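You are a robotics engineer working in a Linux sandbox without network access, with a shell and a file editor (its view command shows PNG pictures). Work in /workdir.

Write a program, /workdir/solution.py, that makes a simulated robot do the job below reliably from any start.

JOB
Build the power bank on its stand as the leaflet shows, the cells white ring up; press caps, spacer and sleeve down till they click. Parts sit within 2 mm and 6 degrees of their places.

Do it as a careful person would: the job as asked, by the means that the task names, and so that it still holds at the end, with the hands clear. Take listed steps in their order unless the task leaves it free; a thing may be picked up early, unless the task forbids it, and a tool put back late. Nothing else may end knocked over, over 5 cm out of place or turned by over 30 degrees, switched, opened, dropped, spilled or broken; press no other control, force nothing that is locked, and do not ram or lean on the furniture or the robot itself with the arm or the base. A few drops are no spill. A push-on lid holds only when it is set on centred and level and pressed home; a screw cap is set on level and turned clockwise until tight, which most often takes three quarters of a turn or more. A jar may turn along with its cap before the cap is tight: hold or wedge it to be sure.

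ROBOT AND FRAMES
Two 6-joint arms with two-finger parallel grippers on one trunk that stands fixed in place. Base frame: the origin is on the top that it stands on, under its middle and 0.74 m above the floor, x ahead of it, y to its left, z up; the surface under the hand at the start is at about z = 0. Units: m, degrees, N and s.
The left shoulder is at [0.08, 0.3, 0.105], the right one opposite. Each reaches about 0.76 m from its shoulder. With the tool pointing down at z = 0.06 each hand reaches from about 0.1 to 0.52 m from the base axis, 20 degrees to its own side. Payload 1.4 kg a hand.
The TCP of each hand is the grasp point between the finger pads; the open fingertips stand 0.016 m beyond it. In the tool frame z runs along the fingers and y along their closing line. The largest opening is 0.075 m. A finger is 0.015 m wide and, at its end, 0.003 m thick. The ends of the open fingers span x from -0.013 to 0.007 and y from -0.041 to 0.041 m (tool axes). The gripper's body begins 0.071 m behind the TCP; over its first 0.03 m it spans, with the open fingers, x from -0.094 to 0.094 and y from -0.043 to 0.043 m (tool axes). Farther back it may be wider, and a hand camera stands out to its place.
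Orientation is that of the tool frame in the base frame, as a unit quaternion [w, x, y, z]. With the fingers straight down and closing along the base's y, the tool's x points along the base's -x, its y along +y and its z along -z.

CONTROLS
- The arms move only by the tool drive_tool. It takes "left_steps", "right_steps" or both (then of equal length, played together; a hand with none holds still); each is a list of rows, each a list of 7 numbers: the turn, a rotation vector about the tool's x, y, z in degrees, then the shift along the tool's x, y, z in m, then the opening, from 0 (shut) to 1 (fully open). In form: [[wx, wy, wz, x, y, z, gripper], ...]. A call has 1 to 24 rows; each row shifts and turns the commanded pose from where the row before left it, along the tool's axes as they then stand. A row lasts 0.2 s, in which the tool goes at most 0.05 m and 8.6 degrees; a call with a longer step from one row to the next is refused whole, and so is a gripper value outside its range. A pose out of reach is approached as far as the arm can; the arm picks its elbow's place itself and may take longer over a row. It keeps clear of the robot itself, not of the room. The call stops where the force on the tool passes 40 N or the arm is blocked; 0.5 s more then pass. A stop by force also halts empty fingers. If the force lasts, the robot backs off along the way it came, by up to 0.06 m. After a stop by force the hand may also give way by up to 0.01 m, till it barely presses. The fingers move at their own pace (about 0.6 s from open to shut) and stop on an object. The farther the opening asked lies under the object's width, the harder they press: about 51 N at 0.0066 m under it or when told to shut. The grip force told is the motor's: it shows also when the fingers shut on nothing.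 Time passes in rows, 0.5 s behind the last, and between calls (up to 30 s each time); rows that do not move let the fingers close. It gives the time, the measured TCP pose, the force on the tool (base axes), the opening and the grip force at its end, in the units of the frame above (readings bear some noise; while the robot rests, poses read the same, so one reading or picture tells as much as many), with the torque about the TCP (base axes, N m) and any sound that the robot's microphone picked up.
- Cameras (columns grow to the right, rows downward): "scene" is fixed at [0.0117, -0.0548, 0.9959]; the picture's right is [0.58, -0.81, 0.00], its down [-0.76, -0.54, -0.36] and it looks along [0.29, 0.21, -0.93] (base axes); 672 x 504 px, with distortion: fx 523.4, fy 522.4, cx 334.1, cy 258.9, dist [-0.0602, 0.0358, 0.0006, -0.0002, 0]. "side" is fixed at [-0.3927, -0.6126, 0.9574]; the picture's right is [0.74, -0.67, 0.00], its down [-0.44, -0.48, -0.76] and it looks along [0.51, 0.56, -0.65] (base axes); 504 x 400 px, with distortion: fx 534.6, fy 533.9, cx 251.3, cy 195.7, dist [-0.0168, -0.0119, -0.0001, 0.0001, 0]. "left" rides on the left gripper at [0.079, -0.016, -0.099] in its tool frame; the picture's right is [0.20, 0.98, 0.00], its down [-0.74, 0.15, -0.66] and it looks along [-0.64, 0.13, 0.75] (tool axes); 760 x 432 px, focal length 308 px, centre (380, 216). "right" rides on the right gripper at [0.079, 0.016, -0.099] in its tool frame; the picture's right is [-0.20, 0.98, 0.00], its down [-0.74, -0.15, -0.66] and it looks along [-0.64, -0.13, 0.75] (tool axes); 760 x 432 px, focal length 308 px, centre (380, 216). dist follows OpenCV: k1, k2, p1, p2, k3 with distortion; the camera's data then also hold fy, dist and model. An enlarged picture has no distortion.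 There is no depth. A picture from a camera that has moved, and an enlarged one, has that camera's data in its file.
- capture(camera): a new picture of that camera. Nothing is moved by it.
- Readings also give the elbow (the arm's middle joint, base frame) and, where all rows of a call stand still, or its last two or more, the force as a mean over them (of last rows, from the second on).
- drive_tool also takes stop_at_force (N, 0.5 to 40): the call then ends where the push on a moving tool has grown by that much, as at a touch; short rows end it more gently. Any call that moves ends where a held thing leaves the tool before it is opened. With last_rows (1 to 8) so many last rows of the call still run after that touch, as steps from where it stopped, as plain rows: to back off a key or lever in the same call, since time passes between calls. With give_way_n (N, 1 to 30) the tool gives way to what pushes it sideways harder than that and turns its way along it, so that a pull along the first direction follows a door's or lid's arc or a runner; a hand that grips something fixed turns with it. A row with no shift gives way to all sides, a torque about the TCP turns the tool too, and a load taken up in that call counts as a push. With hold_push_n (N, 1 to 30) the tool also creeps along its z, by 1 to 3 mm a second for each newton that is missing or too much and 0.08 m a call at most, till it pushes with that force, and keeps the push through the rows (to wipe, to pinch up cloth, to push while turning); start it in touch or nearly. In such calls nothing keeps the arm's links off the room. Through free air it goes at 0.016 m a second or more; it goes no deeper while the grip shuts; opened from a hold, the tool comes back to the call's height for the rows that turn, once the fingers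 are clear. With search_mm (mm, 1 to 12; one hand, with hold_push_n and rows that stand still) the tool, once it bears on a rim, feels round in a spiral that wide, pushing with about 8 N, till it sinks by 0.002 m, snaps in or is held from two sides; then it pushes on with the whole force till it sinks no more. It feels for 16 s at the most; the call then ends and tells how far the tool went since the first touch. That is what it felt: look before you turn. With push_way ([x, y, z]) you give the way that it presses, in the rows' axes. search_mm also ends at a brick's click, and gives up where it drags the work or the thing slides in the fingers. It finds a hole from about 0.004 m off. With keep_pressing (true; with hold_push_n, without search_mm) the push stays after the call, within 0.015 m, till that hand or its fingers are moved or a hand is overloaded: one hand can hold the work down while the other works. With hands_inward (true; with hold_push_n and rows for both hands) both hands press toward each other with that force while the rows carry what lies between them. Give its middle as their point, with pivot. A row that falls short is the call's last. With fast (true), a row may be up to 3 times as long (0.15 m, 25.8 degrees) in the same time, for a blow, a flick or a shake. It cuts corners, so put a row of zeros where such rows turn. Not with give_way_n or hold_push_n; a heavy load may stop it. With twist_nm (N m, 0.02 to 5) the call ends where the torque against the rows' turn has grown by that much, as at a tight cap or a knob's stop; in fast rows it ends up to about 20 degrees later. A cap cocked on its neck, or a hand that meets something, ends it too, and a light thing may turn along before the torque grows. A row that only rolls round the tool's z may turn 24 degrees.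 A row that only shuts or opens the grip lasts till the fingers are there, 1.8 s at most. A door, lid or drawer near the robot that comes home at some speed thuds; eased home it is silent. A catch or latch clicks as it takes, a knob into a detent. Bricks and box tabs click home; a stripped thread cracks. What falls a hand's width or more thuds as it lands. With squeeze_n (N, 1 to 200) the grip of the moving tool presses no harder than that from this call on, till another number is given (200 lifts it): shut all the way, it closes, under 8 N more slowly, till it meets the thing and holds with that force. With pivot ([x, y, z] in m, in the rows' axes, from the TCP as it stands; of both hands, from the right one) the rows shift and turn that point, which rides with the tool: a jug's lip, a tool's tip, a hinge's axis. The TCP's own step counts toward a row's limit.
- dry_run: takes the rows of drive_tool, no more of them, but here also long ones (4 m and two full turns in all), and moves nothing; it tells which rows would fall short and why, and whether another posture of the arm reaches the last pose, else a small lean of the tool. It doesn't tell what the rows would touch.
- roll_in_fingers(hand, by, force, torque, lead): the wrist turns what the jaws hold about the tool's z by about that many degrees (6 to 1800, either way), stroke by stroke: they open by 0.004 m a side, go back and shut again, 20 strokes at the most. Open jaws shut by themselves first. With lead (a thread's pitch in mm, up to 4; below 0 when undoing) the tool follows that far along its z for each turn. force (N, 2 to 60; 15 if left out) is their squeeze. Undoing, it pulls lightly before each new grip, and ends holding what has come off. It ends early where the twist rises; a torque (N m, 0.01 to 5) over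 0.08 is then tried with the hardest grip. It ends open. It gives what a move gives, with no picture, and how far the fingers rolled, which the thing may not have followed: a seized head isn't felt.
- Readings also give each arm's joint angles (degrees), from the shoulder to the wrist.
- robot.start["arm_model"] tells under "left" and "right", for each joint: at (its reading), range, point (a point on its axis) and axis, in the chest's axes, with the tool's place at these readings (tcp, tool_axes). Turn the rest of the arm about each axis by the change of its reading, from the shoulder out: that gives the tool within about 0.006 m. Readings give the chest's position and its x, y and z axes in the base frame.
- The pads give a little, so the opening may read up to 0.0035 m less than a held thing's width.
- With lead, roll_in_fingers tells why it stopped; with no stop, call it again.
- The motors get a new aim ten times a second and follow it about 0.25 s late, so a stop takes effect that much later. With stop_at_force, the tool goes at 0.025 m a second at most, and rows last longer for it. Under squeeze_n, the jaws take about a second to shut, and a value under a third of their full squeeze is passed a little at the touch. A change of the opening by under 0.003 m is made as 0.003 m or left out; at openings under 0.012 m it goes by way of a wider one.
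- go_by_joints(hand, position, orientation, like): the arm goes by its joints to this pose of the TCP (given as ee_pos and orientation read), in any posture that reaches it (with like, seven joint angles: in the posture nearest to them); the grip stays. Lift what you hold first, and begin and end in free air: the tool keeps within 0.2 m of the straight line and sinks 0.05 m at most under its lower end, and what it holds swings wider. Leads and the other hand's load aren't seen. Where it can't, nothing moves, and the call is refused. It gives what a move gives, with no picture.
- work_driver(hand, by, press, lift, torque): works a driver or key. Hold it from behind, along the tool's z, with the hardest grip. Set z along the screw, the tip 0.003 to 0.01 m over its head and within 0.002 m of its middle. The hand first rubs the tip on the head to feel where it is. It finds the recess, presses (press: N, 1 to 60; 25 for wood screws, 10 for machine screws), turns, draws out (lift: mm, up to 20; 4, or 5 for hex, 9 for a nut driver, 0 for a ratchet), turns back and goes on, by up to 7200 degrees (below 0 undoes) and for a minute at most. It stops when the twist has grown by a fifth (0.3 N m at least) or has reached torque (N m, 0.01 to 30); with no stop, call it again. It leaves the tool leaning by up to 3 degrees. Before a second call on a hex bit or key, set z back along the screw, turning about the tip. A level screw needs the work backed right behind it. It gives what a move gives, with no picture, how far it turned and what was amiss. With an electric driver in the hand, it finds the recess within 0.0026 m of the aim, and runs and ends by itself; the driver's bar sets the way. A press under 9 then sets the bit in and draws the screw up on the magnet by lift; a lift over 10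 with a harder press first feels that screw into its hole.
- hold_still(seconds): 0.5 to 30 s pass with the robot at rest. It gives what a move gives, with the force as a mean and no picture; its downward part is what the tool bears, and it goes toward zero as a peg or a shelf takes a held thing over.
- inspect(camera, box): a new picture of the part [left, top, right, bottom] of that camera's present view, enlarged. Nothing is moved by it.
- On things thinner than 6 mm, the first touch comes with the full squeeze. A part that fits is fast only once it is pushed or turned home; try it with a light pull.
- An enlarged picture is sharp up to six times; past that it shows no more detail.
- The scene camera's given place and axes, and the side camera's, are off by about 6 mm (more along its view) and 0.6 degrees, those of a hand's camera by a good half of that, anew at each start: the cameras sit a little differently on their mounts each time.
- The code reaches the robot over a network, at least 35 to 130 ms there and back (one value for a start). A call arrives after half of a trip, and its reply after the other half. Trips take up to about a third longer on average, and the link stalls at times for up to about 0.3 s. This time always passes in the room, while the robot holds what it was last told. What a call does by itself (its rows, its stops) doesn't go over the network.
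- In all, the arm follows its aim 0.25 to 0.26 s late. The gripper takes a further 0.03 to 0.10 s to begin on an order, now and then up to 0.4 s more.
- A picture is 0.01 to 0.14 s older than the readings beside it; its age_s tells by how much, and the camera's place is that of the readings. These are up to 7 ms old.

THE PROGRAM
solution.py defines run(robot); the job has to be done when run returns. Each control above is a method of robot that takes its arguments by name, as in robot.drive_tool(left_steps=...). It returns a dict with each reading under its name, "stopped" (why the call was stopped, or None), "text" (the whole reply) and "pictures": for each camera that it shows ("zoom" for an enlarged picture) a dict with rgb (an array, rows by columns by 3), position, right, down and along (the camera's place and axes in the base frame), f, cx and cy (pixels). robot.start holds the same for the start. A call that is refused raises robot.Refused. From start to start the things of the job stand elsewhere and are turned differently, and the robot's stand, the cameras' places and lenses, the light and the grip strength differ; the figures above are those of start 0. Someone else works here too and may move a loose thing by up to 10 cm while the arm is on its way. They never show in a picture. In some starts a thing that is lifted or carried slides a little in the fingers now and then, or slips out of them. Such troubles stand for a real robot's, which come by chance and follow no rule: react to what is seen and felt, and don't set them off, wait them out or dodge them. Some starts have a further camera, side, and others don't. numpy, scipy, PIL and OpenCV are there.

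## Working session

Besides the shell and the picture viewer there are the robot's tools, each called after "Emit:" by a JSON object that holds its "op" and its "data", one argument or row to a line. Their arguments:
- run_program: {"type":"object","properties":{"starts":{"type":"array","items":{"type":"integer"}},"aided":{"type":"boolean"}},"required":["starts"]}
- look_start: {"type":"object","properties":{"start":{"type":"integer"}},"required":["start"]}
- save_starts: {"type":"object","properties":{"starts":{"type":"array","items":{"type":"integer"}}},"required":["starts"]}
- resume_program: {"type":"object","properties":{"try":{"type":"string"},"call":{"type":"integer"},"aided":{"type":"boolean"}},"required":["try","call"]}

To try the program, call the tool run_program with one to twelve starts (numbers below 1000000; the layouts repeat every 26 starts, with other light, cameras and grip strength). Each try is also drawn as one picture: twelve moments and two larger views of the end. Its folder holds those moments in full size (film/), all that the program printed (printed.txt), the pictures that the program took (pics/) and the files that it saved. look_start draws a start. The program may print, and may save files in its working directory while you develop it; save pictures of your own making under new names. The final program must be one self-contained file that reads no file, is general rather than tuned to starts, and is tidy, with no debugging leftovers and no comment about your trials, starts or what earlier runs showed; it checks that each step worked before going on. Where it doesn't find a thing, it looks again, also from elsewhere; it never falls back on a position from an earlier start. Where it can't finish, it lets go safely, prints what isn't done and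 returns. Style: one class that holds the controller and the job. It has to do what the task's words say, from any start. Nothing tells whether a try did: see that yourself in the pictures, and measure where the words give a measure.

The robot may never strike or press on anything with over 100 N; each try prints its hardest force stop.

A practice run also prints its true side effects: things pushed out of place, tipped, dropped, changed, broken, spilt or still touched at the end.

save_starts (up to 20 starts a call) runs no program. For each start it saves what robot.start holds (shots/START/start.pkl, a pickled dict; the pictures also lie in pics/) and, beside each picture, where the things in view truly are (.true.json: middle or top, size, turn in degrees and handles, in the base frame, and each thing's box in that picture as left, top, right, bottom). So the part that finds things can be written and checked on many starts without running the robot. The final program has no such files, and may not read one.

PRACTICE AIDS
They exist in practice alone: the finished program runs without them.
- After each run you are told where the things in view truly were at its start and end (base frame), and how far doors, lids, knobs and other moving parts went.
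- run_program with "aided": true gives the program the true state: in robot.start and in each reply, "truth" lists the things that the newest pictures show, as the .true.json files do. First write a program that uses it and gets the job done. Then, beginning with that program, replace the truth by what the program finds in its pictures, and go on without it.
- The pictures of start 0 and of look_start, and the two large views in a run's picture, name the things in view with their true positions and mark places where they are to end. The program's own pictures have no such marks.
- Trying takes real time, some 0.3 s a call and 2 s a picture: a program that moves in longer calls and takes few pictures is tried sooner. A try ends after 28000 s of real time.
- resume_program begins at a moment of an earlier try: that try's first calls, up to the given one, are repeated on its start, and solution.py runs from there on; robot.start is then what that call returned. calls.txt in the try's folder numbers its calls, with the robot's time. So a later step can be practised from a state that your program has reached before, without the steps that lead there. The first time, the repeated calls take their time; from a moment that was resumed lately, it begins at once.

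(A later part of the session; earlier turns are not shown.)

```bash
cd /workdir; cat src/g_class.py
```

```text
class Trouble(Exception):
    """A step has not worked."""


class PowerBankBuilder:
    """Keeps one Kalman estimate of the arms' errors, the cameras and the parts, and builds by it."""

    def __init__(self, robot):
        self.robot, self.reading = robot, robot.start
        self.cov, self.nodes = np.zeros((0, 0)), []
        self.hands = [self.new_hand(name) for name in BASES]
        self.scene = self.new_camera('scene', None, spread(7, 7, 12, 0.7, 0.7, 0.7))
        self.things = [self.new_node(kind, None, None, np.eye(6), shape=MODELS[kind], part=PARTS[kind], seat=None,
                                     fallen=False, inverted=False)
                       for kind in SEARCH_ORDER]
        self.stand = self.things[0]
        self.stand.seat = np.eye(4)
        self.heights, self.cards = np.full(COLUMNS.shape[:2], np.inf), np.zeros(COLUMNS.shape[:2], bool)
        self.field, self.clicks, self.failures, self.attempt = None, 0, [], None

    # ------------------------------------------------------------ the estimate

    def new_node(self, kind, parent, pose, cov, **more):
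        node = Record(kind=kind, parent=parent, pose=pose, slot=slice(len(self.cov), len(self.cov) + len(cov)), **more)
        self.cov = block_diag(self.cov, cov)
        self.nodes.append(node)
        return node

    def new_hand(self, name):
        """A hand's errors are a lasting offset and a passing play for each joint."""
        hand = self.new_node('hand', None, None, np.diag(np.repeat([2 * DEG, PLAY], 6) ** 2), name=name,
                             base=BASES[name], error=np.zeros((2, 6)), read=self.joints(name),
                             sag=np.zeros(6), friction=FRICTION, lag_cov=np.tile(np.diag([0.5 * DEG, 0.15 * DEG]) ** 2, (6, 1, 1)), opening=0.075, held=None, anchored=False)
        hand.aim = hand.read
        hand.camera = self.new_camera(name, hand, spread(4, 4, 4, 0.4, 0.4, 0.4))
        return hand

    def new_camera(self, name, parent, cov):
        picture = self.robot.start['pictures'][name]
        gain = table_gain(picture['rgb'])
        return self.new_node('camera', parent, inv(self.pose(parent)) @ camera_pose(picture), cov, name=name,
                             gain=np.ones(3) if gain is None else gain, f=picture['f'],
                             centre=np.array([picture['cx'], picture['cy']]), size=np.array(picture['rgb'].shape[1::-1]))

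    def pose(self, node):
        if node is None:
            return np.eye(4)
        if node.kind == 'hand':
            return forward(node.base, node.read + node.error.sum(0))
        return self.pose(node.parent) @ node.pose

    def rates(self, node):
        """How a node moves, in its own axes, with each error of the estimate."""
        if node is None:
            return np.zeros((6, len(self.cov)))
        rates = self.rates(node.parent)
        if node.kind == 'hand':
            rates[:, node.slot] = np.tile(jacobian(node.base, node.read + node.error.sum(0)), 2)
        else:
            rates = adjoint(inv(node.pose)) @ rates
            rates[:, node.slot] += np.eye(6)
        return rates

    def relative(self, a, b):
        """The pose of b in the axes of a, and its rates."""
        Z = inv(self.pose(a)) @ self.pose(b)
        return Z, self.rates(b) - adjoint(inv(Z)) @ self.rates(a)

    def uncertainty(self, a, b):
        H = self.relative(a, b)[1]
        return H @ self.cov @ H.T

    def update(self, H, information, pull):
        PH = self.cov @ H.T
        gain = PH @ np.linalg.inv(np.eye(len(H)) + information @ H @ PH)
        self.cov = self.cov - gain @ information @ PH.T
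        self.cov = (self.cov + self.cov.T) / 2
        change = gain @ pull
        for node in self.nodes:
            if node.kind == 'hand':
                node.error = node.error + change[node.slot].reshape(2, 6)
            elif node.pose is not None:
                node.pose = nudge(node.pose, change[node.slot])

    def expect(self, a, b, X, *sigma):
        """Takes it as measured that b has the pose X in the axes of a."""
        Z, H = self.relative(a, b)
        information = np.linalg.inv(spread(*sigma))
        self.update(H, information, information @ offset(Z, X))

    def restart(self, node, parent, pose, cov):
        node.parent, node.pose = parent, pose
        self.cov[node.slot], self.cov[:, node.slot] = 0, 0
        self.cov[node.slot, node.slot] = cov

    def redefine(self, node, parent, pose, H):
        T = np.eye(len(self.cov))
        T[node.slot] = H
        node.parent, node.pose, self.cov = parent, pose, T @ self.cov @ T.T

    def attach(self, node, parent):
        self.redefine(node, parent, *self.relative(parent, node))

    def loosen(self, node, cov):
        self.cov[node.slot, node.slot] += cov

    def found(self, *kinds):
        return [t for t in self.things if t.pose is not None and (not kinds or t.kind in kinds)]

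    def built(self, *kinds):
        return [t for t in self.found(*kinds) if t.seat is not None]

    # ------------------------------------------------------------ seeing

    def photograph(self, camera, things=()):
        """All of a camera's view, or the part of it that shows the given things."""
        low, high = np.zeros(2), camera.size
        if things:
            where = np.vstack([pixels(camera, apply(self.relative(camera, t)[0], t.shape.corners)) for t in things])
            where = np.clip(where, 0, camera.size)
            half = camera.size / 2 * np.clip(np.max((np.ptp(where, axis=0) + 40) / camera.size), 0.25 if camera.parent else 0.17, 1)
            middle = np.clip((where.min(0) + where.max(0)) / 2, half, camera.size - half)
            low, high = middle - half, middle + half
        picture = self.robot.inspect(camera=camera.name, box=np.r_[low, high].tolist())['pictures']['zoom']
        gain = table_gain(picture['rgb'])
        camera.gain = camera.gain if gain is None else gain
        return Record(image=picture['rgb'] * camera.gain.astype(np.float32), f=picture['f'], camera=camera,
                      centre=np.array([picture['cx'], picture['cy']]) - 0.5,
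                      fingers=[(inv(camera.pose), jaws(self.width(camera.parent)), 1.0 * MM)] if camera.parent else [])

    def overview(self):
        """A sharp view from the scene camera."""
        whole = self.robot.capture(camera='scene')['pictures']['scene']
        tile = self.scene.size / 3
        boxes = [np.clip(np.r_[tile * at - 3, tile * np.add(at, 1) + 3], 0, np.tile(self.scene.size, 2))
                 for at in itertools.product(range(3), repeat=2)]
        view = mosaic(whole, [self.robot.inspect(camera='scene', box=b.tolist())['pictures']['zoom'] for b in boxes], 3)
        view.camera, view.fingers = self.scene, []
        self.loosen(self.scene, spread(0.5, 0.5, 0.5, 0.03, 0.03, 0.03))
        return view

    def kept(self, view):
        """Ties a hand's view to the place where it was taken, so that it still serves after the hand has moved."""
        node = self.new_node('camera', view.camera, np.eye(4), STILL)
        self.attach(node, None)
        view.camera = node
        return view

    def blockers(self, view, thing, Z):
        """The fingers and the things that may stand before the given one in the view."""
        def extent(X, shape):
            middle = apply(X, (shape.low + shape.high) / 2)
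            return unit(middle), np.arcsin(min(np.linalg.norm(shape.high - shape.low) / 2 / np.linalg.norm(middle), 1))

        way, size = extent(Z, thing.shape)
        blockers, to_camera = list(view.fingers), inv(self.pose(view.camera))
        for other in self.found():
            Y = to_camera @ self.pose(other)
            other_way, other_size = extent(Y, other.shape)
            open_to_view = other is thing or other is self.stand or (other.kind, thing.kind) == ('foot cap', 'plate')
            if not open_to_view and way @ other_way > np.cos(size + other_size):
                blockers.append((Y, other.shape, 0.5 * MM))
        return blockers

    def absorb(self, view, thing, fit):
        Z, H = self.relative(view.camera, thing)
        slop = spread(0.1, 0.1, 0.15, 0.3, 0.3, 100) if thing.kind == 'cell' else spread(0.1, 0.1, 0.15, 0.2, 0.1, 0.1)
        soften = np.linalg.inv((5 if thing is self.stand else 1) * np.eye(6) + fit.information @ slop)
        self.update(H, soften @ fit.information, soften @ (fit.information @ offset(Z, fit.pose) + fit.pull))

    def measure(self, view, thing, moved):
        """The fit of a thing in the view, where enough of it shows."""
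        Z, H = self.relative(view.camera, thing)
        if not np.any(inside(view, pixels(view, apply(Z, thing.shape.corners)))):
            return None
        prior = 1.5 * (H @ self.cov @ H.T + moved) + spread(0.4, 0.4, 0.4, 0.3, 0.3, 0.3)
        fit = fit_pose(view, Z, thing.shape, prior, self.blockers(view, thing, Z))
        self.note('observe', view, thing, Z, fit, fit is not None and fit.match > 0.6)
        return fit if fit and (fit.share >= 0.15 or fit.count >= 25 and fit.match > 0.8) else None

    def observe(self, view, thing, least=0.6, moves=(STILL,)):
        """Corrects the estimate by how the thing shows in the view, and tells whether it does. It may have
        moved by any of the given spreads, but each wider one has to fit clearly better."""
        best = None
        for moved in moves:
            fit = self.measure(view, thing, moved) if least < 1 else None
            if fit and fit.match >= least:
                best, least = (fit, moved), fit.match
            least += 0.1
        if best:
            self.loosen(thing, best[1])
            self.absorb(view, thing, best[0])
        return best is not None

    def study_fingers(self, hand):
        """Finds where the camera sits on the hand, from the fingertips in its view."""
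        shape = jaws(self.width(hand))
        tips = self.new_node('tips', hand, np.eye(4), STILL, shape=model(shape.bodies[:2]))
        for things in ([], [tips]):
            view = self.photograph(hand.camera, things)
            Z, H = self.relative(hand.camera, hand)
            fit = fit_pose(view, Z, shape, 1.5 * H @ self.cov @ H.T + spread(0.3, 0.3, 0.3, 0.1, 0.1, 0.1))
            if fit and fit.match > 0.85:
                self.absorb(view, hand, fit)

    def upside_down(self, sleeve):
        """Whether the lying sleeve's label, whose larger line belongs on top, reads against its axes."""
        view = self.photograph(self.scene, [sleeve])
        self.observe(view, sleeve)
        x, z = np.meshgrid(np.arange(-40, 40, 0.25), np.arange(68, 18, -0.25))
        face = np.dstack([x * MM, np.full(x.shape, sleeve.shape.high[1]), z * MM])
        lean = print_lean(sample(view.image, pixels(view, apply(self.relative(self.scene, sleeve)[0], face))))
        self.note('label', lean)
        return lean < 0

    def candidates(self, view, kind, count):
        """Fits of a kind of thing at the places where its colour shows, each with a score."""
        eye, shape = self.pose(view.camera), MODELS[kind]
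        coarse = view.coarse = getattr(view, 'coarse', None) or shrunk(view, view.f / 1050)
        rests = [shift(z=PARTS[kind].rest)] + ([lying(shape)] if kind == 'sleeve' else [])
        spin = 0.01 if kind == 'cell' else 5
        sigma = (5, 5, 7, 0.7, 0.7, spin) if view.camera is self.scene else (6, 6, 10, 2.5, 2.5, spin)
        found = []
        for X in (X for rest in rests for X in likely_places(coarse, eye, kind, rest, count + 3)):
            if self.taken(X, shape):
                continue
            fit = fit_pose(view, inv(eye) @ X, shape, level_spread(X, *sigma), view.fingers)
            if fit is not None:
                found.append(Record(view=view, fit=fit, place=X, score=fit.match * min(1, fit.share / 0.7)))
        return found

    def taken(self, X, shape):
        """Whether a known thing or the robot itself is where the shape would be."""
        middle = apply(X, (shape.low + shape.high) / 2)
        return (any(prism_distance(self.pose(t), t.shape.high, t.shape.high[2], middle) < 0.012 for t in self.found())
                or any(prism_distance(Y, (r, r), height, middle) < -0.01 for Y, r, height in FIXTURES))

    def search(self, views):
        """Looks for the missing things in the views."""
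        options = {}
        for thing in (t for t in self.things if t.pose is None):
            if thing.kind not in options:
                count = SEARCH_ORDER.count(thing.kind)
                options[thing.kind] = sorted((c for view in views for c in self.candidates(view, thing.kind, count)
                                              if c.score > 0.62), key=lambda c: c.score + 0.1 * (c.view.camera is self.scene))
            while options[thing.kind] and thing.pose is None:
                best = options[thing.kind].pop()
                eye = self.pose(best.view.camera)
                X = eye @ best.fit.pose
                way = X[:3, 3] - eye[:3, 3]
                rest = flat(*(eye[:3, 3] + way * (best.place[2, 3] - eye[2, 3]) / way[2]),
                            yaw_of(X) - yaw_of(best.place)) @ frame(best.place[:3, :3])
                if not self.taken(rest, thing.shape):
                    sigma = (40, 40, 2.5 if thing.kind == 'bridge' else 0.4, 0.3, 0.3, 0.01 if thing.kind == 'cell' else 10)
                    self.restart(thing, None, rest, level_spread(rest, *sigma))
                    self.absorb(best.view, thing, best.fit)
                    self.note('adopt', best.view, thing, best.fit.pose, best.fit, True)
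                    for view in views:
                        if view is not best.view:
                            self.observe(view, thing, 0.7)

    def carve(self, view):
        """Notes as free whatever the view looks through on its way to the table or a known thing."""
        eye = self.pose(view.camera)
        coarse = getattr(view, 'coarse', None) or shrunk(view, view.f / 1050)
        ground = cv2.morphologyEx(coloured(coarse, 'table', 'card').astype(np.uint8), cv2.MORPH_OPEN, np.ones((3, 3), np.uint8))
        for thing in self.found():
            corners = apply(inv(eye) @ self.pose(thing), thing.shape.corners)
            if (view.camera is self.scene or thing.shape.high[2] < 0.02) and corners[:, 2].min() > 0.03:
                hull = cv2.convexHull(np.rint(pixels(coarse, corners)).astype(np.int32))
                cv2.fillConvexPoly(ground, hull, 1)
                cv2.polylines(ground, [hull], True, 1, int(0.012 * coarse.f / corners[:, 2].mean()) + 1)
        ground = cv2.morphologyEx(ground, cv2.MORPH_CLOSE, np.ones((7, 7), np.uint8))
        self.heights = np.minimum(self.heights, free_heights(coarse, eye, ground > 0))
        if view.camera is self.scene:
            self.cards |= lookup(coarse, coloured(coarse, 'card'), apply(inv(eye), FEET))
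        for thing in self.found():
            X, height = self.pose(thing), thing.shape.high[2]
            self.heights[prism_distance(X, thing.shape.high, height, FEET + EZ * apply(X, EZ * height / 2)[2]) < 0.012] = 0
        self.field = None

    def survey(self):
        """Folds the arms and finds the parts and the free room."""
        views = []
        for hand in self.hands:
            bearing = hand.read[0]
            self.anchor(hand)
            self.move(hand, [self.stance(hand, bearing, 0.32, 10), self.stance(hand, bearing)])
            self.study_fingers(hand)
        for inward in (0, 45):
            for hand in self.hands:
                self.move(hand, [self.stance(hand, -np.sign(hand.base[1]) * inward * DEG)])
            views += [self.kept(self.photograph(hand.camera)) for hand in self.hands] + [self.overview()]
        self.search(views)
        for view in views:
            self.carve(view)

    # ------------------------------------------------------------ moving

    def joints(self, name):
        angles = np.array(self.reading[name + '_joint angles'])[[0, 1, 3, 4, 5, 6]]
        return (angles - [0, 0, 90, 0, 90, 0]) * SIGNS[name] * DEG

    def width(self, hand):
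        return self.reading[hand.name + '_width']

    def take_reading(self, reading):
        """A joint that has turned has a new play, and its offset has changed a little."""
        self.reading = reading
        self.clicks += reading['text'].count('snap')
        for hand in self.hands:
            read = self.joints(hand.name)
            travel, hand.read = np.abs(read - hand.read), read
            stays = np.exp(-travel / (0.6 * DEG))
            keep = np.ones(len(self.cov))
            keep[hand.slot] = np.r_[np.ones(6), stays]
            self.cov *= np.outer(keep, keep)
            hand.error[1] *= stays
            drift = (0.15 * DEG) ** 2 * (travel + 0.5 * travel[1:4].sum())
            self.loosen(hand, np.diag(np.r_[drift, PLAY ** 2 * (1 - stays ** 2)]))

    def anchor(self, hand):
        """Makes the present pose the commanded one, from which all rows are counted."""
        aim = hand.read
        X = forward(hand.base, aim)
        self.take_reading(self.robot.go_by_joints(hand=hand.name, position=X[:3, 3].tolist(),
                                                  orientation=np.roll(Rotation.from_matrix(X[:3, :3]).as_quat(), 1).tolist(),
                                                  like=list(self.reading[hand.name + '_joint angles'])))
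        hand.aim, hand.anchored = aim, True

    def send(self, hand, aims, **options):
        """Leads the arm's command through the given joint angles, a row for each."""
        rows, aim = [], hand.aim
        for goal in aims:
            for count in itertools.count(1):
                X = forward(hand.base, np.linspace(aim, goal, count + 1))
                steps = np.array([offset(A, B) for A, B in zip(X, X[1:])])
                if np.all(np.linalg.norm(steps.reshape(-1, 2, 3), axis=2) <= [STEP * 1.08, STEP_TURN * 1.05]):
                    break
            rows += [[*(d[3:] / DEG).tolist(), *d[:3].tolist(), hand.opening / 0.075] for d in steps]
            aim = goal
        for first in range(0, len(rows), 24):
            self.take_reading(self.robot.drive_tool(**{hand.name + '_steps': rows[first:first + 24]}, **options))
            if self.reading['stopped'] or 'out of reach' in self.reading['text']:
                hand.aim, hand.anchored = hand.read, False
                if 'left the tool' in self.reading['text'] and hand.held:
                    self.lose(hand)
                raise Trouble(f'the {hand.name} arm was stopped: {self.reading["stopped"] or "out of reach"}')
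        hand.aim = aim

    def follow(self, hand, goals, scatter=2.0, **options):
        """Leads each joint through the goals, ahead of them by the angle that its friction takes. What is
        missed at the end corrects the tracked command and the friction, unless scatter is None (in touch)."""
        goals = np.array(goals)
        still = np.abs(goals - hand.read).max(0) < 0.06 * DEG
        aims, at, side, run, total = [], hand.read, np.zeros(6), np.zeros(6), 0
        for goal in goals:
            way = np.where(still | (np.abs(goal - at) < 1e-6), side, np.sign(goal - at))
            run, total = np.abs(goal - at) + run * (way == side), total + np.abs(goal - at).max()
            at, side = goal, way
            aims.append(np.clip(goal + hand.sag + hand.friction * side, *LIMITS))
        self.send(hand, aims, **options)
        hand.lag_cov += np.diag([0.2 * DEG, 0.12 * DEG]) ** 2 * total
        if scatter:
            rates = np.c_[np.ones(6), side] * (run > 0.8 * DEG)[:, None]
            PH = np.einsum('jab,jb->ja', hand.lag_cov, rates)
            gain = PH / (np.sum(PH * rates, 1) + (scatter * SCATTER) ** 2)[:, None]
            change = gain * np.clip(goals[-1] - hand.read, -2 * DEG, 2 * DEG)[:, None]
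            hand.lag_cov -= gain[:, :, None] * PH[:, None]
            hand.sag = hand.sag + change[:, 0]
            hand.friction = np.clip(hand.friction + change[:, 1], 0.3 * FRICTION, 2 * FRICTION)

    def move(self, hand, stops, pace=1.0, **options):
        """Turns the joints to each stop in turn, easing in and out."""
        goals = [hand.read]
        for stop in stops:
            X = forward(hand.base, np.linspace(goals[-1], stop, 5))
            length = np.linalg.norm(np.reshape([offset(A, B) for A, B in zip(X, X[1:])], (-1, 2, 3)), axis=2).sum(0)
            count = int(np.max(length / [STEP, STEP_TURN]) * 1.6 / pace) + 2
            goals += list(goals[-1] + np.outer(eased(count), stop - goals[-1]))
        self.follow(hand, goals[1:], **options)

    def glide(self, hand, X, speed=0.03, **options):
        """Takes the tool along a straight line to the pose X."""
        start = self.pose(hand)
        d = offset(start, X)
        count = int(max(np.linalg.norm(d[:3]), 0.15 * np.linalg.norm(d[3:])) / speed / 0.2) + 3
        self.follow(hand, [self.posture(hand, nudge(start, t * d)) for t in eased(count)], **options)

    def approach(self, hand, goal):
        """Brings the joints that are off the goal to it, slowly and always from the same side."""
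        back = BACK * (np.abs(goal - hand.read) > 1e-9)
        start = np.maximum(goal - back, LIMITS[0])
        self.follow(hand, [*(hand.read + np.outer(eased(3 + int(np.abs(start - hand.read).max() / (3 * DEG))), start - hand.read)),
                           *(goal + np.outer(np.linspace(1, 0, 10) ** 2, start - goal))], 1.0)

    def lower(self, hand, X, within):
        """Takes the tool straight down to the pose X, and mends its height with the shoulder."""
        self.glide(hand, X, 0.02)
        for _ in range(7):
            miss = offset(X, self.pose(hand))
            self.note('lowered', miss)
            high = self.pose(hand)[2, 3] - X[2, 3]
            if abs(miss[0]) > 3.5 * MM or abs(miss[1]) > 2.5 * MM:
                self.glide(hand, shift(z=0.008) @ X)
                self.glide(hand, X, 0.01)
            elif abs(high) > within:
                self.approach(hand, hand.read + np.eye(6)[1] * high / self.reach(hand))
            else:
                return

    def reach(self, hand):
        """The shoulder's lever."""
        return np.linalg.norm(self.pose(hand)[:2, 3] - hand.base[:2]) - SHOULDER[0]

    def grip(self, hand, opening, **options):
        hand.opening = float(np.clip(opening, 0, 0.075))
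        self.send(hand, [hand.aim], **options)

    def posture(self, hand, X):
        """The joint readings that bring the tool to the pose X, or as near to it as they can."""
        inward = unit((hand.base - X[:3, 3]) * [1, 1, 0] - EZ * max(X[2, 3] - 0.2, 0))
        for k in range(40):
            q = inverse(hand.base, frame(p=inward * 0.01 * k) @ X)
            if np.all(np.isfinite(q)):
                return np.clip(q - hand.error.sum(0), LIMITS[0] + DEG, LIMITS[1] - DEG)
        raise Trouble('a pose is out of reach')

    def stance(self, hand, bearing, radius=0.2, lean=3):
        """The folded arm, its hand over everything on the table."""
        return inverse(hand.base, flat(*hand.base, bearing) @ shift(radius, 0, 0.165) @ turn(EY, -lean * DEG) @ DOWN)

    def room(self):
        if self.field is None:
            self.field = distance_field(self.heights)
        return self.field

    def clearance(self, hand, q, near=(), width=None):
        """The room that the arm has to spare in each posture. The fingers may touch the near things. With
        a width, it is that of the empty hand, so wide open, when the other arm is out of the way."""
        carried = hand_balls(width or max(hand.opening, self.width(hand)))
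        if hand.held and not width:
            carried = np.vstack([carried, load_balls(hand.held.pose, hand.held.shape)])
        centres, radii, spare = arm_balls(hand.base, np.nan_to_num(q) + hand.error.sum(0), carried)
        gaps = np.minimum(room_distance(self.room(), centres) + 0.005, centres[..., 2] + 0.01 * (radii < 0.004))
        for X, radius, height in FIXTURES:
            gaps = np.minimum(gaps, prism_distance(X, (radius, radius), height, centres))
        for thing in self.found():
            if all(thing is not h.held for h in self.hands):
                exempt = (radii < 0.015) * any(thing is t for t in near)
                gaps = np.minimum(gaps, prism_distance(self.pose(thing), thing.shape.high, thing.shape.high[2], centres) + exempt)
        if not width:
            mate = self.mate(hand)
            for centre, radius, _ in zip(*arm_balls(mate.base, mate.read + mate.error.sum(0), ROUGH_HAND)):
                gaps = np.minimum(gaps, np.linalg.norm(centres - centre, axis=-1) - radius - 0.01)
        return (gaps - radii - spare).min(-1)

    def mate(self, hand):
        return self.hands[hand is self.hands[0]]

    def route(self, hand, goal):
        """Stops on a clear way to the goal: lifted and drawn in as far as the things on the way demand."""
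        def lifted(q):
            X = forward(hand.base, q + hand.error.sum(0))
            inward = unit((hand.base - X[:3, 3]) * [1, 1, 0])
            room = max(np.linalg.norm(X[:2, 3] - hand.base[:2]) - 0.2, -0.1)
            return [q] + [self.posture(hand, frame(p=EZ * up + inward * min(back, room)) @ X)
                          for up in (0.03, 0.06, 0.1, 0.15, 0.2) for back in (0, 0.06, 0.14, 0.3) if back < 2 * up]

        ends = np.array([hand.read, goal])
        tips, slim = forward(hand.base, ends)[:, :3, 3], np.minimum(self.clearance(hand, ends), 0.02)

        def spare(a, b):
            q = np.linspace(a, b, int(np.abs(b - a).max() / (4 * DEG)) + 3)
            away = np.linalg.norm(forward(hand.base, q)[:, None, :3, 3] - tips, axis=2)
            wanted = np.minimum(slim - 0.003 + 0.12 * away, 0.022).min(1)
            return min((self.clearance(hand, q) - wanted).min(), 0)

        def length(a, b):
            return np.abs((b - a) * [2, 3, 2, 1, 1, 0.7]).max() + 0.1 * (a is not b)

        starts, finishes = ([(q, spare(end, q) if k else 0) for k, q in enumerate(lifted(end))] for end in ends)
        ways = sorted(itertools.product(starts, finishes), key=lambda w: (
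            length(starts[0][0], w[0][0]) + length(w[0][0], w[1][0]) + length(w[1][0], finishes[0][0])))
        best, stops = -np.inf, None
        for (a, room_a), (b, room_b) in ways:
            if min(room_a, room_b) > best and (room := min(room_a, room_b, spare(a, b))) > best:
                best, stops = room, [a, b, goal]
            if best == 0:
                break
        self.note('route', hand, best, stops)
        return [q for q, before in zip(stops, [hand.read] + stops) if np.abs(q - before).max() > 1e-9], best

    def travel(self, hand, goal):
        if not hand.anchored and self.clearance(hand, hand.read) > 0.008:
            self.anchor(hand)
        stops, room = self.route(hand, goal)
        if room < -0.015:
            raise Trouble(f'the {hand.name} arm has no clear way')
        if stops:
            self.move(hand, stops, 0.3 if room < -0.004 else 0.8 if hand.held else 1.0)

    def park(self, hand, outward=60):
        """Folds the arm and swings it outward by so many degrees, or as near to that as there is room."""
        stances = np.array([self.stance(hand, np.sign(hand.base[1]) * a * DEG) for a in np.linspace(outward, 0, 5)])
        best = stances[np.minimum(self.clearance(hand, stances, width=0.075), 0.03).argmax()]
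        if np.abs(best - hand.read).max() > 3 * DEG:
            self.travel(hand, best)
```

```bash
cd /workdir; cat src/i_handle.py
```

```text
    # ------------------------------------------------------------ handling

    def look(self, hand, things, zoom=True):
        view = self.photograph(hand.camera, things if zoom else ())
        return [self.observe(view, thing) for thing in things]

    def regard(self, hand, X, asides):
        """Takes the held thing to the pose X, or so far aside of it, and looks how it sits in the fingers."""
        thing = hand.held
        postures = [self.posture(hand, shift(z=abs(aside) / 4) @ X @ shift(y=aside) @ inv(thing.pose)) for aside in asides]
        for q in sorted(postures, key=lambda q: excess(0.012 - self.clearance(hand, q), 0.004) + np.abs(q - hand.read).sum()):
            self.travel(hand, q)
            if self.observe(self.photograph(hand.camera, [thing]), thing, 0.68, (SLIP * 0.4 ** 2, SLIP * 1.5 ** 2)):
                return
            if self.observe(self.photograph(hand.camera), thing, 0.75, (SLIP * 2.5 ** 2,)):
                return
        raise Trouble(f'the {thing.kind} sits badly in the fingers')

    def watch(self, hand):
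        """Looks at the held thing close to its place, where the dark foot cap is lost in its own shadow."""
        thing, guides = hand.held, self.guides(hand.held)
        view = self.photograph(hand.camera, [thing] + guides[:1])
        if thing.kind != 'foot cap':
            self.observe(view, thing, 0.7, (SLIP * 0.05 ** 2, SLIP))
        return [self.observe(view, guide) for guide in guides]

    def lose(self, hand):
        """Notes that the held thing has fallen, and where."""
        thing, hand.held = hand.held, None
        self.note('LOST', thing, self.pose(thing)[:3, 3])
        thing.pose, thing.fallen = None, True

    def unsure(self, thing, across, up, tilt, spin):
        """Widens the estimate of a thing at rest: mm and degrees in the base's axes."""
        X = self.pose(thing)
        self.loosen(thing, level_spread(X, across, across, up, tilt, tilt, 0.01 if thing.kind == 'cell' and X[2, 2] > 0.7 else spin))

    def rise(self, hand, height):
        self.glide(hand, shift(z=height) @ self.pose(hand), 0.04)

    def hover(self, hand, thing, grip, height):
        """Takes the hand to a height over its grip, and makes sure that the thing is still there."""
        self.attempt = (hand.name, self.pose(thing) @ grip)
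        self.park(self.mate(hand))
        doubt = np.sqrt(np.trace(self.uncertainty(hand, thing)[:3, :3]))
        self.travel(hand, self.posture(hand, shift(z=height + min(2 * doubt, 0.03)) @ self.pose(thing) @ grip))
        self.unsure(thing, 3, 0.3, 0.2, 3)
        if not self.look(hand, [thing], zoom=False)[0]:
            thing.pose = self.attempt = None
            raise Trouble(f'the {thing.kind} is not where it was')

    def centre(self, hand, thing, above, within):
        """Brings the open fingers to a pose over the thing, evenly on both sides of it."""
        self.move(hand, [self.posture(hand, above())], 0.3)
        self.look(hand, [thing])
        for _ in range(3):
            if abs(offset(above(), self.pose(hand))[1]) < within:
                break
            self.approach(hand, self.posture(hand, above()))

    def pick(self, hand, thing, grip):
        part = thing.part
        depth = depth_of(self.pose(thing), thing.shape, grip)
        widths = np.minimum(part.width + np.array([0.03, 0.024, 0.019, 0.014]), 0.075)
        q = np.array([self.posture(hand, shift(z=z) @ self.pose(thing) @ grip) for z in (0, 0.015, 0.03)])
        near = [thing] + self.built() * (thing.parent is self.stand)
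        hand.opening = max(widths, key=lambda w: min(self.clearance(hand, q, near, w).min(), 0.005) + 0.05 * w)
        self.hover(hand, thing, grip, min(depth, 0.04) + 0.03)
        self.centre(hand, thing, lambda: shift(z=depth + 0.012) @ self.pose(thing) @ grip, 0.2 * (hand.opening - part.width))
        self.lower(hand, self.pose(thing) @ grip, (0.7 if part.thin else 2.5) * MM)
        self.grip(hand, 0, squeeze_n=part.squeeze)
        self.note('width', thing, self.width(hand))
        if abs(self.width(hand) - part.width + 1 * MM) > 3 * MM:
            self.grip(hand, self.width(hand) + 0.012)
            self.rise(hand, depth + 0.02)
            raise Trouble(f'the {thing.kind} was not gripped well')
        slide = offset(inv(grip), self.relative(hand, thing)[0]) * [1, 0, 1, 0, 1, 0]
        thing.home = None if thing.parent is self.stand else self.pose(thing)
        self.restart(thing, hand, nudge(inv(grip), slide), spread(1, 0.3, 1, 1, 1.5, 0.01 if thing.kind == 'cell' else 0.5))
        hand.held = thing
        self.rise(hand, 0.025)

    def release(self, hand, parent, gap=0.007):
        """Opens the fingers and draws them up till they are clear of the thing."""
        thing, hand.held = hand.held, None
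        depth = depth_of(self.pose(thing), thing.shape, inv(thing.pose))
        self.attach(thing, parent)
        self.grip(hand, self.width(hand) + gap)
        self.rise(hand, depth + 0.02)
        return thing

    def put_down(self, hand, spot):
        thing = hand.held
        self.travel(hand, self.posture(hand, shift(z=0.025) @ spot @ inv(thing.pose)))
        self.observe(self.photograph(hand.camera, [thing]), thing, 0.68, (SLIP * 0.4 ** 2, SLIP * 1.5 ** 2))
        self.glide(hand, shift(z=0.008) @ spot @ inv(thing.pose))
        self.glide(hand, shift(z=-0.005) @ spot @ inv(thing.pose), 0.012, scatter=None)
        X = self.pose(thing)
        self.release(hand, None, 0.012)
        self.settle(hand, thing, shift(*(X - spot)[:2, 3]) @ spot)

    def settle(self, hand, thing, X):
        """Looks where a thing that was let go at the pose X has come to rest."""
        self.restart(thing, None, X, STILL)
        self.unsure(thing, 5, 0.4, 0.3, 3)
        if not self.look(hand, [thing], zoom=False)[0]:
            thing.pose, thing.fallen = None, True
            raise Trouble(f'the {thing.kind} is not where it was set down')

    def relabel(self, thing, T):
        """Gives the thing other axes in which it has the same shape."""
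        self.redefine(thing, thing.parent, thing.pose @ T, adjoint(inv(T)) @ np.eye(len(self.cov))[thing.slot])

    # ------------------------------------------------------------ the lying sleeve

    def hook(self, hand, sleeve, dip, pinch):
        """Slips a finger into the top end of the lying sleeve, pinches its wall and lifts it."""
        grip = HOOKS[dip, pinch]
        hand.opening = BITE * np.tan(DIPS[dip]) + 0.014
        before = frame(p=rot(-EX * DIPS[dip]) @ EZ * 0.032) @ grip
        self.hover(hand, sleeve, before, 0.03)
        self.centre(hand, sleeve, lambda: self.pose(sleeve) @ before, 0.003)
        self.glide(hand, self.pose(sleeve) @ grip, 0.015)
        self.note('hooked', offset(self.pose(sleeve) @ grip, self.pose(hand)))
        self.grip(hand, 0, squeeze_n=12)
        self.note('width', sleeve, self.width(hand))
        self.glide(hand, shift(z=0.086 * np.sin(DIPS[dip]) + 0.01) @ self.pose(hand), 0.025, scatter=None)
        self.grip(hand, 0, squeeze_n=35)
        self.note('width', sleeve, self.width(hand))
        self.restart(sleeve, hand, inv(RIM @ PINCHES[pinch]), spread(2, 0.5, 3, 2, 3, 1))
        hand.held, sleeve.home = sleeve, None
        if not self.observe(self.photograph(hand.camera), sleeve, 0.6, (STILL, SLIP)):
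            self.grip(hand, hand.opening + 0.03)
            self.lose(hand)
            raise Trouble('the sleeve was not caught')

    def lay_down(self, hand, spot, dip, pinch):
        """Sets the far edge of the pinched sleeve on the table and lowers it about that edge."""
        sleeve, edge = hand.held, shift(y=-hand.held.shape.high[1])

        def tilted(angle):
            return spot @ edge @ turn(EX, -angle) @ inv(edge)

        self.travel(hand, self.posture(hand, shift(z=0.02) @ tilted(DIPS[dip]) @ inv(sleeve.pose)))
        self.glide(hand, shift(z=-0.002) @ tilted(DIPS[dip]) @ inv(sleeve.pose), 0.02, scatter=None)
        self.grip(hand, 0, squeeze_n=5)
        start, rim = self.pose(hand), tilted(DIPS[dip]) @ RIM
        ways = [(tilted(a) @ RIM - rim)[:3, 3] for a in DIPS[dip] * (1 - eased(14))]
        hand.held = None
        self.restart(sleeve, None, spot, STILL)
        hand.opening = BITE * np.tan(DIPS[dip]) + 0.014
        self.follow(hand, [self.posture(hand, frame(p=way) @ start) for way in ways], None)
        self.glide(hand, frame(p=rim[:3, 2] * 0.045) @ self.pose(hand))
        self.settle(hand, sleeve, spot)

    def stand_up(self, sleeve):
        """Sets the lying sleeve upright. Where its top end is hard to get at, it is first laid down the other way round."""
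        for hand in self.hands:
            self.park(hand)
        if self.upside_down(sleeve):
            self.relabel(sleeve, END_FOR_END)
        costs = np.array([self.hook_costs(sleeve, self.pose(sleeve) @ T) + extra for T, extra in ((np.eye(4), 0), (END_FOR_END, 12))])
        other_end, h, dip, pinch = np.unravel_index(costs.argmin(), costs.shape)
        self.note('HOOK', other_end, h, dip, pinch, costs.min() / 1000, costs[1 - other_end].min() / 1000)
        hand = self.hands[h]
        if other_end:
            self.relabel(sleeve, END_FOR_END)
        self.hook(hand, sleeve, dip, pinch)
        if other_end:
            spot, dip, _ = self.turning_spot(hand, HOOKS[:, pinch])
            self.lay_down(hand, spot, dip, pinch)
        else:
            self.put_down(hand, self.resting_spot(hand))

    # ------------------------------------------------------------ fitting

    def guides(self, thing):
        """The built parts that show the thing's place: of the cells, the two that are nearest to it."""
        cells = sorted(self.built('cell'), key=lambda t: np.linalg.norm(self.relative(t, thing)[0][:2, 3]))
        return [t for kind in thing.part.guides for t in (cells[:2] if kind == 'cell' else self.built(kind)) if t is not thing]

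    def place_of(self, thing, seat, height=0.0):
        """The thing's pose at a height over its seat, going by where the part that takes it really sits."""
        base = self.built(thing.part.guides[0])[0]
        origin, stand = self.pose(base) @ inv(base.seat), self.pose(self.stand)
        axes = stand @ turn(EZ, yaw_of(inv(stand) @ origin)) @ seat
        return frame(axes[:3, :3], apply(origin, seat[:3, 3] + EZ * thing.part.lead)) @ shift(z=height - thing.part.lead)

    def misfit(self, thing, seat):
        """How far the thing is off its seat: sideways at its worse end, in height, and in tilt."""
        miss = offset(self.place_of(thing, seat), self.pose(thing))
        self.note('misfit', thing, miss)
        return sideways(miss, thing.shape), miss[2], np.linalg.norm(miss[3:5])

    def crossing(self, hand, entry, q):
        """The posture, and the held thing's miss, when the shoulder alone lowers it from q to its entry."""
        q = q.copy()
        for _ in range(3):
            X = forward(hand.base, np.array([q, q + [0, 1e-4, 0, 0, 0, 0]]) + hand.error.sum(0))
            z = (inv(entry) @ X @ hand.held.pose)[:, 2, 3]
            q[1] -= z[0] * 1e-4 / (z[1] - z[0])
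        return q, offset(entry, forward(hand.base, q + hand.error.sum(0)) @ hand.held.pose)

    def align(self, hand, seat):
        """Sets all joints but the shoulder for the entry, so that the last descent needs that joint alone.
        Each round turns just the joints whose own scatter is less than the miss that they mend."""
        thing = hand.held
        weights = np.array([1, 1, 0, 0.03, 0.03, lever(thing.shape)]) / MM
        goal = self.posture(hand, self.place_of(thing, seat, thing.part.lead) @ inv(thing.pose))
        goal[1] -= 0.008 / self.reach(hand)
        for attempt in range(12):
            self.approach(hand, goal)
            self.watch(hand)
            entry = self.place_of(thing, seat, thing.part.lead)
            posture, miss = self.crossing(hand, entry, hand.read)
            self.note('align', thing, miss, sideways(miss, thing.shape))
            if sideways(miss, thing.shape) < (0.7 + 0.05 * attempt) * MM and np.linalg.norm(miss[3:5]) < 1.3 * DEG:
                break
            rates = np.array([self.crossing(hand, entry, hand.read + 1e-3 * e)[1] - miss for e in np.eye(6)]).T / 1e-3
            goal = hand.read + best_turns(rates * weights[:, None], miss * weights)
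            gap = (self.crossing(hand, entry, goal)[0][1] - goal[1]) * self.reach(hand)
            if not 0.0055 < gap < 0.013:
                goal[1] += (gap - 0.008) / self.reach(hand)
        return posture[1]

    def push(self, hand):
        return self.reading[hand.name + '_contact_force'][2]

    def sink(self, hand, seat, shoulder):
        """Lowers the held thing by the shoulder, past the given angle, till it is in or bears on something."""
        part, shoulder_only = hand.held.part, np.eye(6)[1]
        self.follow(hand, hand.read + np.outer(eased(8), shoulder_only * (shoulder - hand.read[1] + part.sink / self.reach(hand))), None)
        for _ in range(8):
            inside = self.misfit(hand.held, seat)[1] < part.lead - part.sink + 0.5 * MM
            if inside or self.push(hand) > (8 if part.sink > 2 * MM else 3):
                break
            self.send(hand, [hand.aim + shoulder_only * 0.003 / self.reach(hand)])

    def insert(self, hand, seat):
        """Brings the held thing down onto its seat; lifts it again where it lands on a rim."""
        thing, part = hand.held, hand.held.part
        self.attempt = (hand.name, self.place_of(thing, seat) @ inv(thing.pose))
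        for _ in range(3):
            self.regard(hand, self.place_of(thing, seat, part.lead + 0.02), (0.065, -0.065))
            view = self.photograph(hand.camera)
            if not any([self.observe(view, guide, 0.6, (STILL, SHOVE) if guide is self.stand else (STILL,)) for guide in self.guides(thing)]):
                raise Trouble('the stand is not in sight')
            self.sink(hand, seat, self.align(hand, seat))
            self.watch(hand)
            aside, height, _ = self.misfit(thing, seat)
            if aside < 1.6 * MM if part.sink <= 2 * MM else aside < 3.5 * MM and height < part.lead - part.sink / 2:
                if part.lead > 0.01:
                    self.glide(hand, self.place_of(thing, seat, -0.004) @ inv(thing.pose), 0.015, scatter=None)
                return
            self.rise(hand, max(part.lead - height, 0) + 0.015)
        raise Trouble(f'the {thing.kind} does not go in')

    def press(self, hand):
        """Sends the command on down past what the tool bears on, till it clicks or pushes hard enough."""
        X, clicks = forward(hand.base, hand.aim), self.clicks
        step = np.clip(0.07 * self.reach(hand) ** 2, 0.004, 0.012)
        self.unsure(self.stand, 1, 0, 0, 0.5)
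        try:
            for depth in np.arange(1, 15) * step:
                self.send(hand, [inverse(hand.base, shift(z=-depth) @ X)] * 2)
                self.note('press', depth, self.push(hand) / 1000, self.pose(hand)[2, 3])
                if self.clicks > clicks or self.push(hand) > 32:
                    break
            self.send(hand, [inverse(hand.base, shift(z=-d) @ X) for d in np.linspace(depth, 0, 4)[1:]])
        except Trouble:
            if 'force' not in str(self.reading['stopped']):
                raise

    def tap(self, hand, thing, grip, along):
        """Presses a cap home with the fingertips, so far along it from its middle."""
        height, gap = np.multiply(thing.part.press, MM)
        corners = apply(grip, [(6 * MM, 0, TIP), (-5 * MM, 0, TIP)])
        touch = shift(*(EZ * height - corners[corners[:, 2].argmin()]) * [abs(grip[0, 2]) > 0.1, 0, 1] + EX * along) @ grip
        self.grip(hand, gap, squeeze_n=20)
        self.glide(hand, shift(z=0.012) @ self.pose(thing) @ touch)
        self.look(hand, self.guides(thing)[:1] + [thing] * (thing.kind != 'foot cap'))
        self.lower(hand, shift(z=0.002) @ self.pose(thing) @ touch, 0.01)
        self.glide(hand, shift(z=-0.004) @ self.pose(thing) @ touch, 0.012, scatter=None)
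        self.press(hand)
        self.rise(hand, 0.03)
        self.grip(hand, 0.045)

    def check(self, hand, thing, seat):
        """Looks whether the thing, let go, is on its seat. The foot cap doesn't show in the stand's dark pocket."""
        self.restart(thing, self.stand, inv(self.pose(self.stand)) @ self.place_of(thing, seat, 1 * MM), STILL)
        self.unsure(thing, 1.5, 2.5, 2, 1.5)
        if thing.kind == 'foot cap':
            return self.look(hand, [self.stand])[0]
        view = self.photograph(hand.camera, self.guides(thing) + [thing])
        for guide in self.guides(thing):
            self.observe(view, guide)
        if not self.observe(view, thing, 0.6, (STILL, spread(5, 5, 5, 6, 5, 0.01 if thing.kind == 'cell' else 5))):
            thing.pose, thing.fallen = None, True
            raise Trouble(f'the {thing.kind} is not where it was let go')
        aside, height, tilt = self.misfit(thing, seat)
        return aside < 2.5 * MM and height < 3 * MM and tilt < 4 * DEG

    def fit(self, hand, seat):
        """Fits the held thing. A part that snaps in is home when it has clicked, any other when it is seen to be."""
        thing, part, clicks, grip = hand.held, hand.held.part, self.clicks, inv(hand.held.pose)
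        self.insert(hand, seat)
        if part.press == 'held' and self.clicks == clicks:
            self.press(hand)
        self.release(hand, self.stand)
        home = self.clicks > clicks or self.check(hand, thing, seat)
        if part.press:
            for along in (0, 0.3, -0.3) * (home and part.press != 'held'):
                if self.clicks == clicks:
                    self.tap(hand, thing, grip, along * (thing.shape.high[0] - 0.006))
            home = self.clicks > clicks
        self.note('fitted', thing, home, self.clicks - clicks)
        if not home:
            raise Trouble(f'the {thing.kind} is not home')
        thing.seat = seat
        if part.press:
            self.restart(thing, self.stand, seat, spread(0.3, 0.3, 0.3, 0.3, 0.2, 0.3))
        else:
            self.expect(self.stand, thing, seat, 0.6, 0.6, 0.6, 1, 0.5, 0.7)

    # ------------------------------------------------------------ the job

    def loose(self, part):
        """The loose parts of a kind; where none is known, it is looked for from ever other places."""
        for bearings in LOOKOUTS:
            if things := [t for t in self.found(part.kind) if t.seat is None]:
                return things
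            self.look_around(bearings)
        raise Trouble(f'no {part.kind} is in sight')

    def fetch(self, part):
        """Gets a loose part of this kind into a hand that can fit it; gives the hand and the seat."""
        things = self.loose(part)
        for _ in range(6):
            if part.kind == 'sleeve' and self.pose(things[0])[2, 2] < 0.7:
                self.stand_up(things[0])
                continue
            leg = min((self.plan(t) for t in things), key=lambda leg: leg.cost)
            self.note('plan', leg)
            things = [leg.thing]
            self.relabel(leg.thing, leg.turn)
            self.pick(leg.hand, leg.thing, leg.grip)
            if leg.spot is None:
                return leg.hand, leg.seat
            self.put_down(leg.hand, leg.spot)
        raise Trouble(f'the {part.kind} cannot be brought to the stand')

    def look_around(self, bearings):
        for hand, bearing in zip(self.hands, bearings):
            self.park(hand, bearing)
        self.search([self.kept(self.photograph(hand.camera)) for hand in self.hands] + [self.overview()])

    def recover(self):
        """After a trouble: draws back, sets down what is held and looks for what is missing."""
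        self.failures += [self.attempt] * bool(self.attempt)
        self.attempt = None
        for hand in self.hands:
            if hand.held and self.width(hand) < min(hand.held.part.width - 5 * MM, 0.004) and hand.held.home is not None:
                self.lose(hand)
            if self.clearance(hand, hand.read) < 0:
                self.rise(hand, 0.03)
            if hand.held:
                self.put_down(hand, self.resting_spot(hand) if hand.held.home is None else hand.held.home)
        if len(self.found()) < len(self.things):
            self.look_around(LOOKOUTS[0])

    def install(self, part):
        for attempt in range(8):
            try:
                if attempt:
                    self.recover()
                return self.fit(*self.fetch(part))
            except (Trouble, self.robot.Refused) as trouble:
                print(f'{part.kind}: {trouble}')
                self.note('TROUBLE', str(trouble))
        raise Trouble(f'the {part.kind} could not be fitted')

    def build(self):
        for part in PARTS.values():
            while len(self.built(part.kind)) < len(part.seats):
                self.install(part)
                self.note('done', part)
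        for hand in self.hands:
            self.park(hand)

    def note(self, *what):
        pass
```

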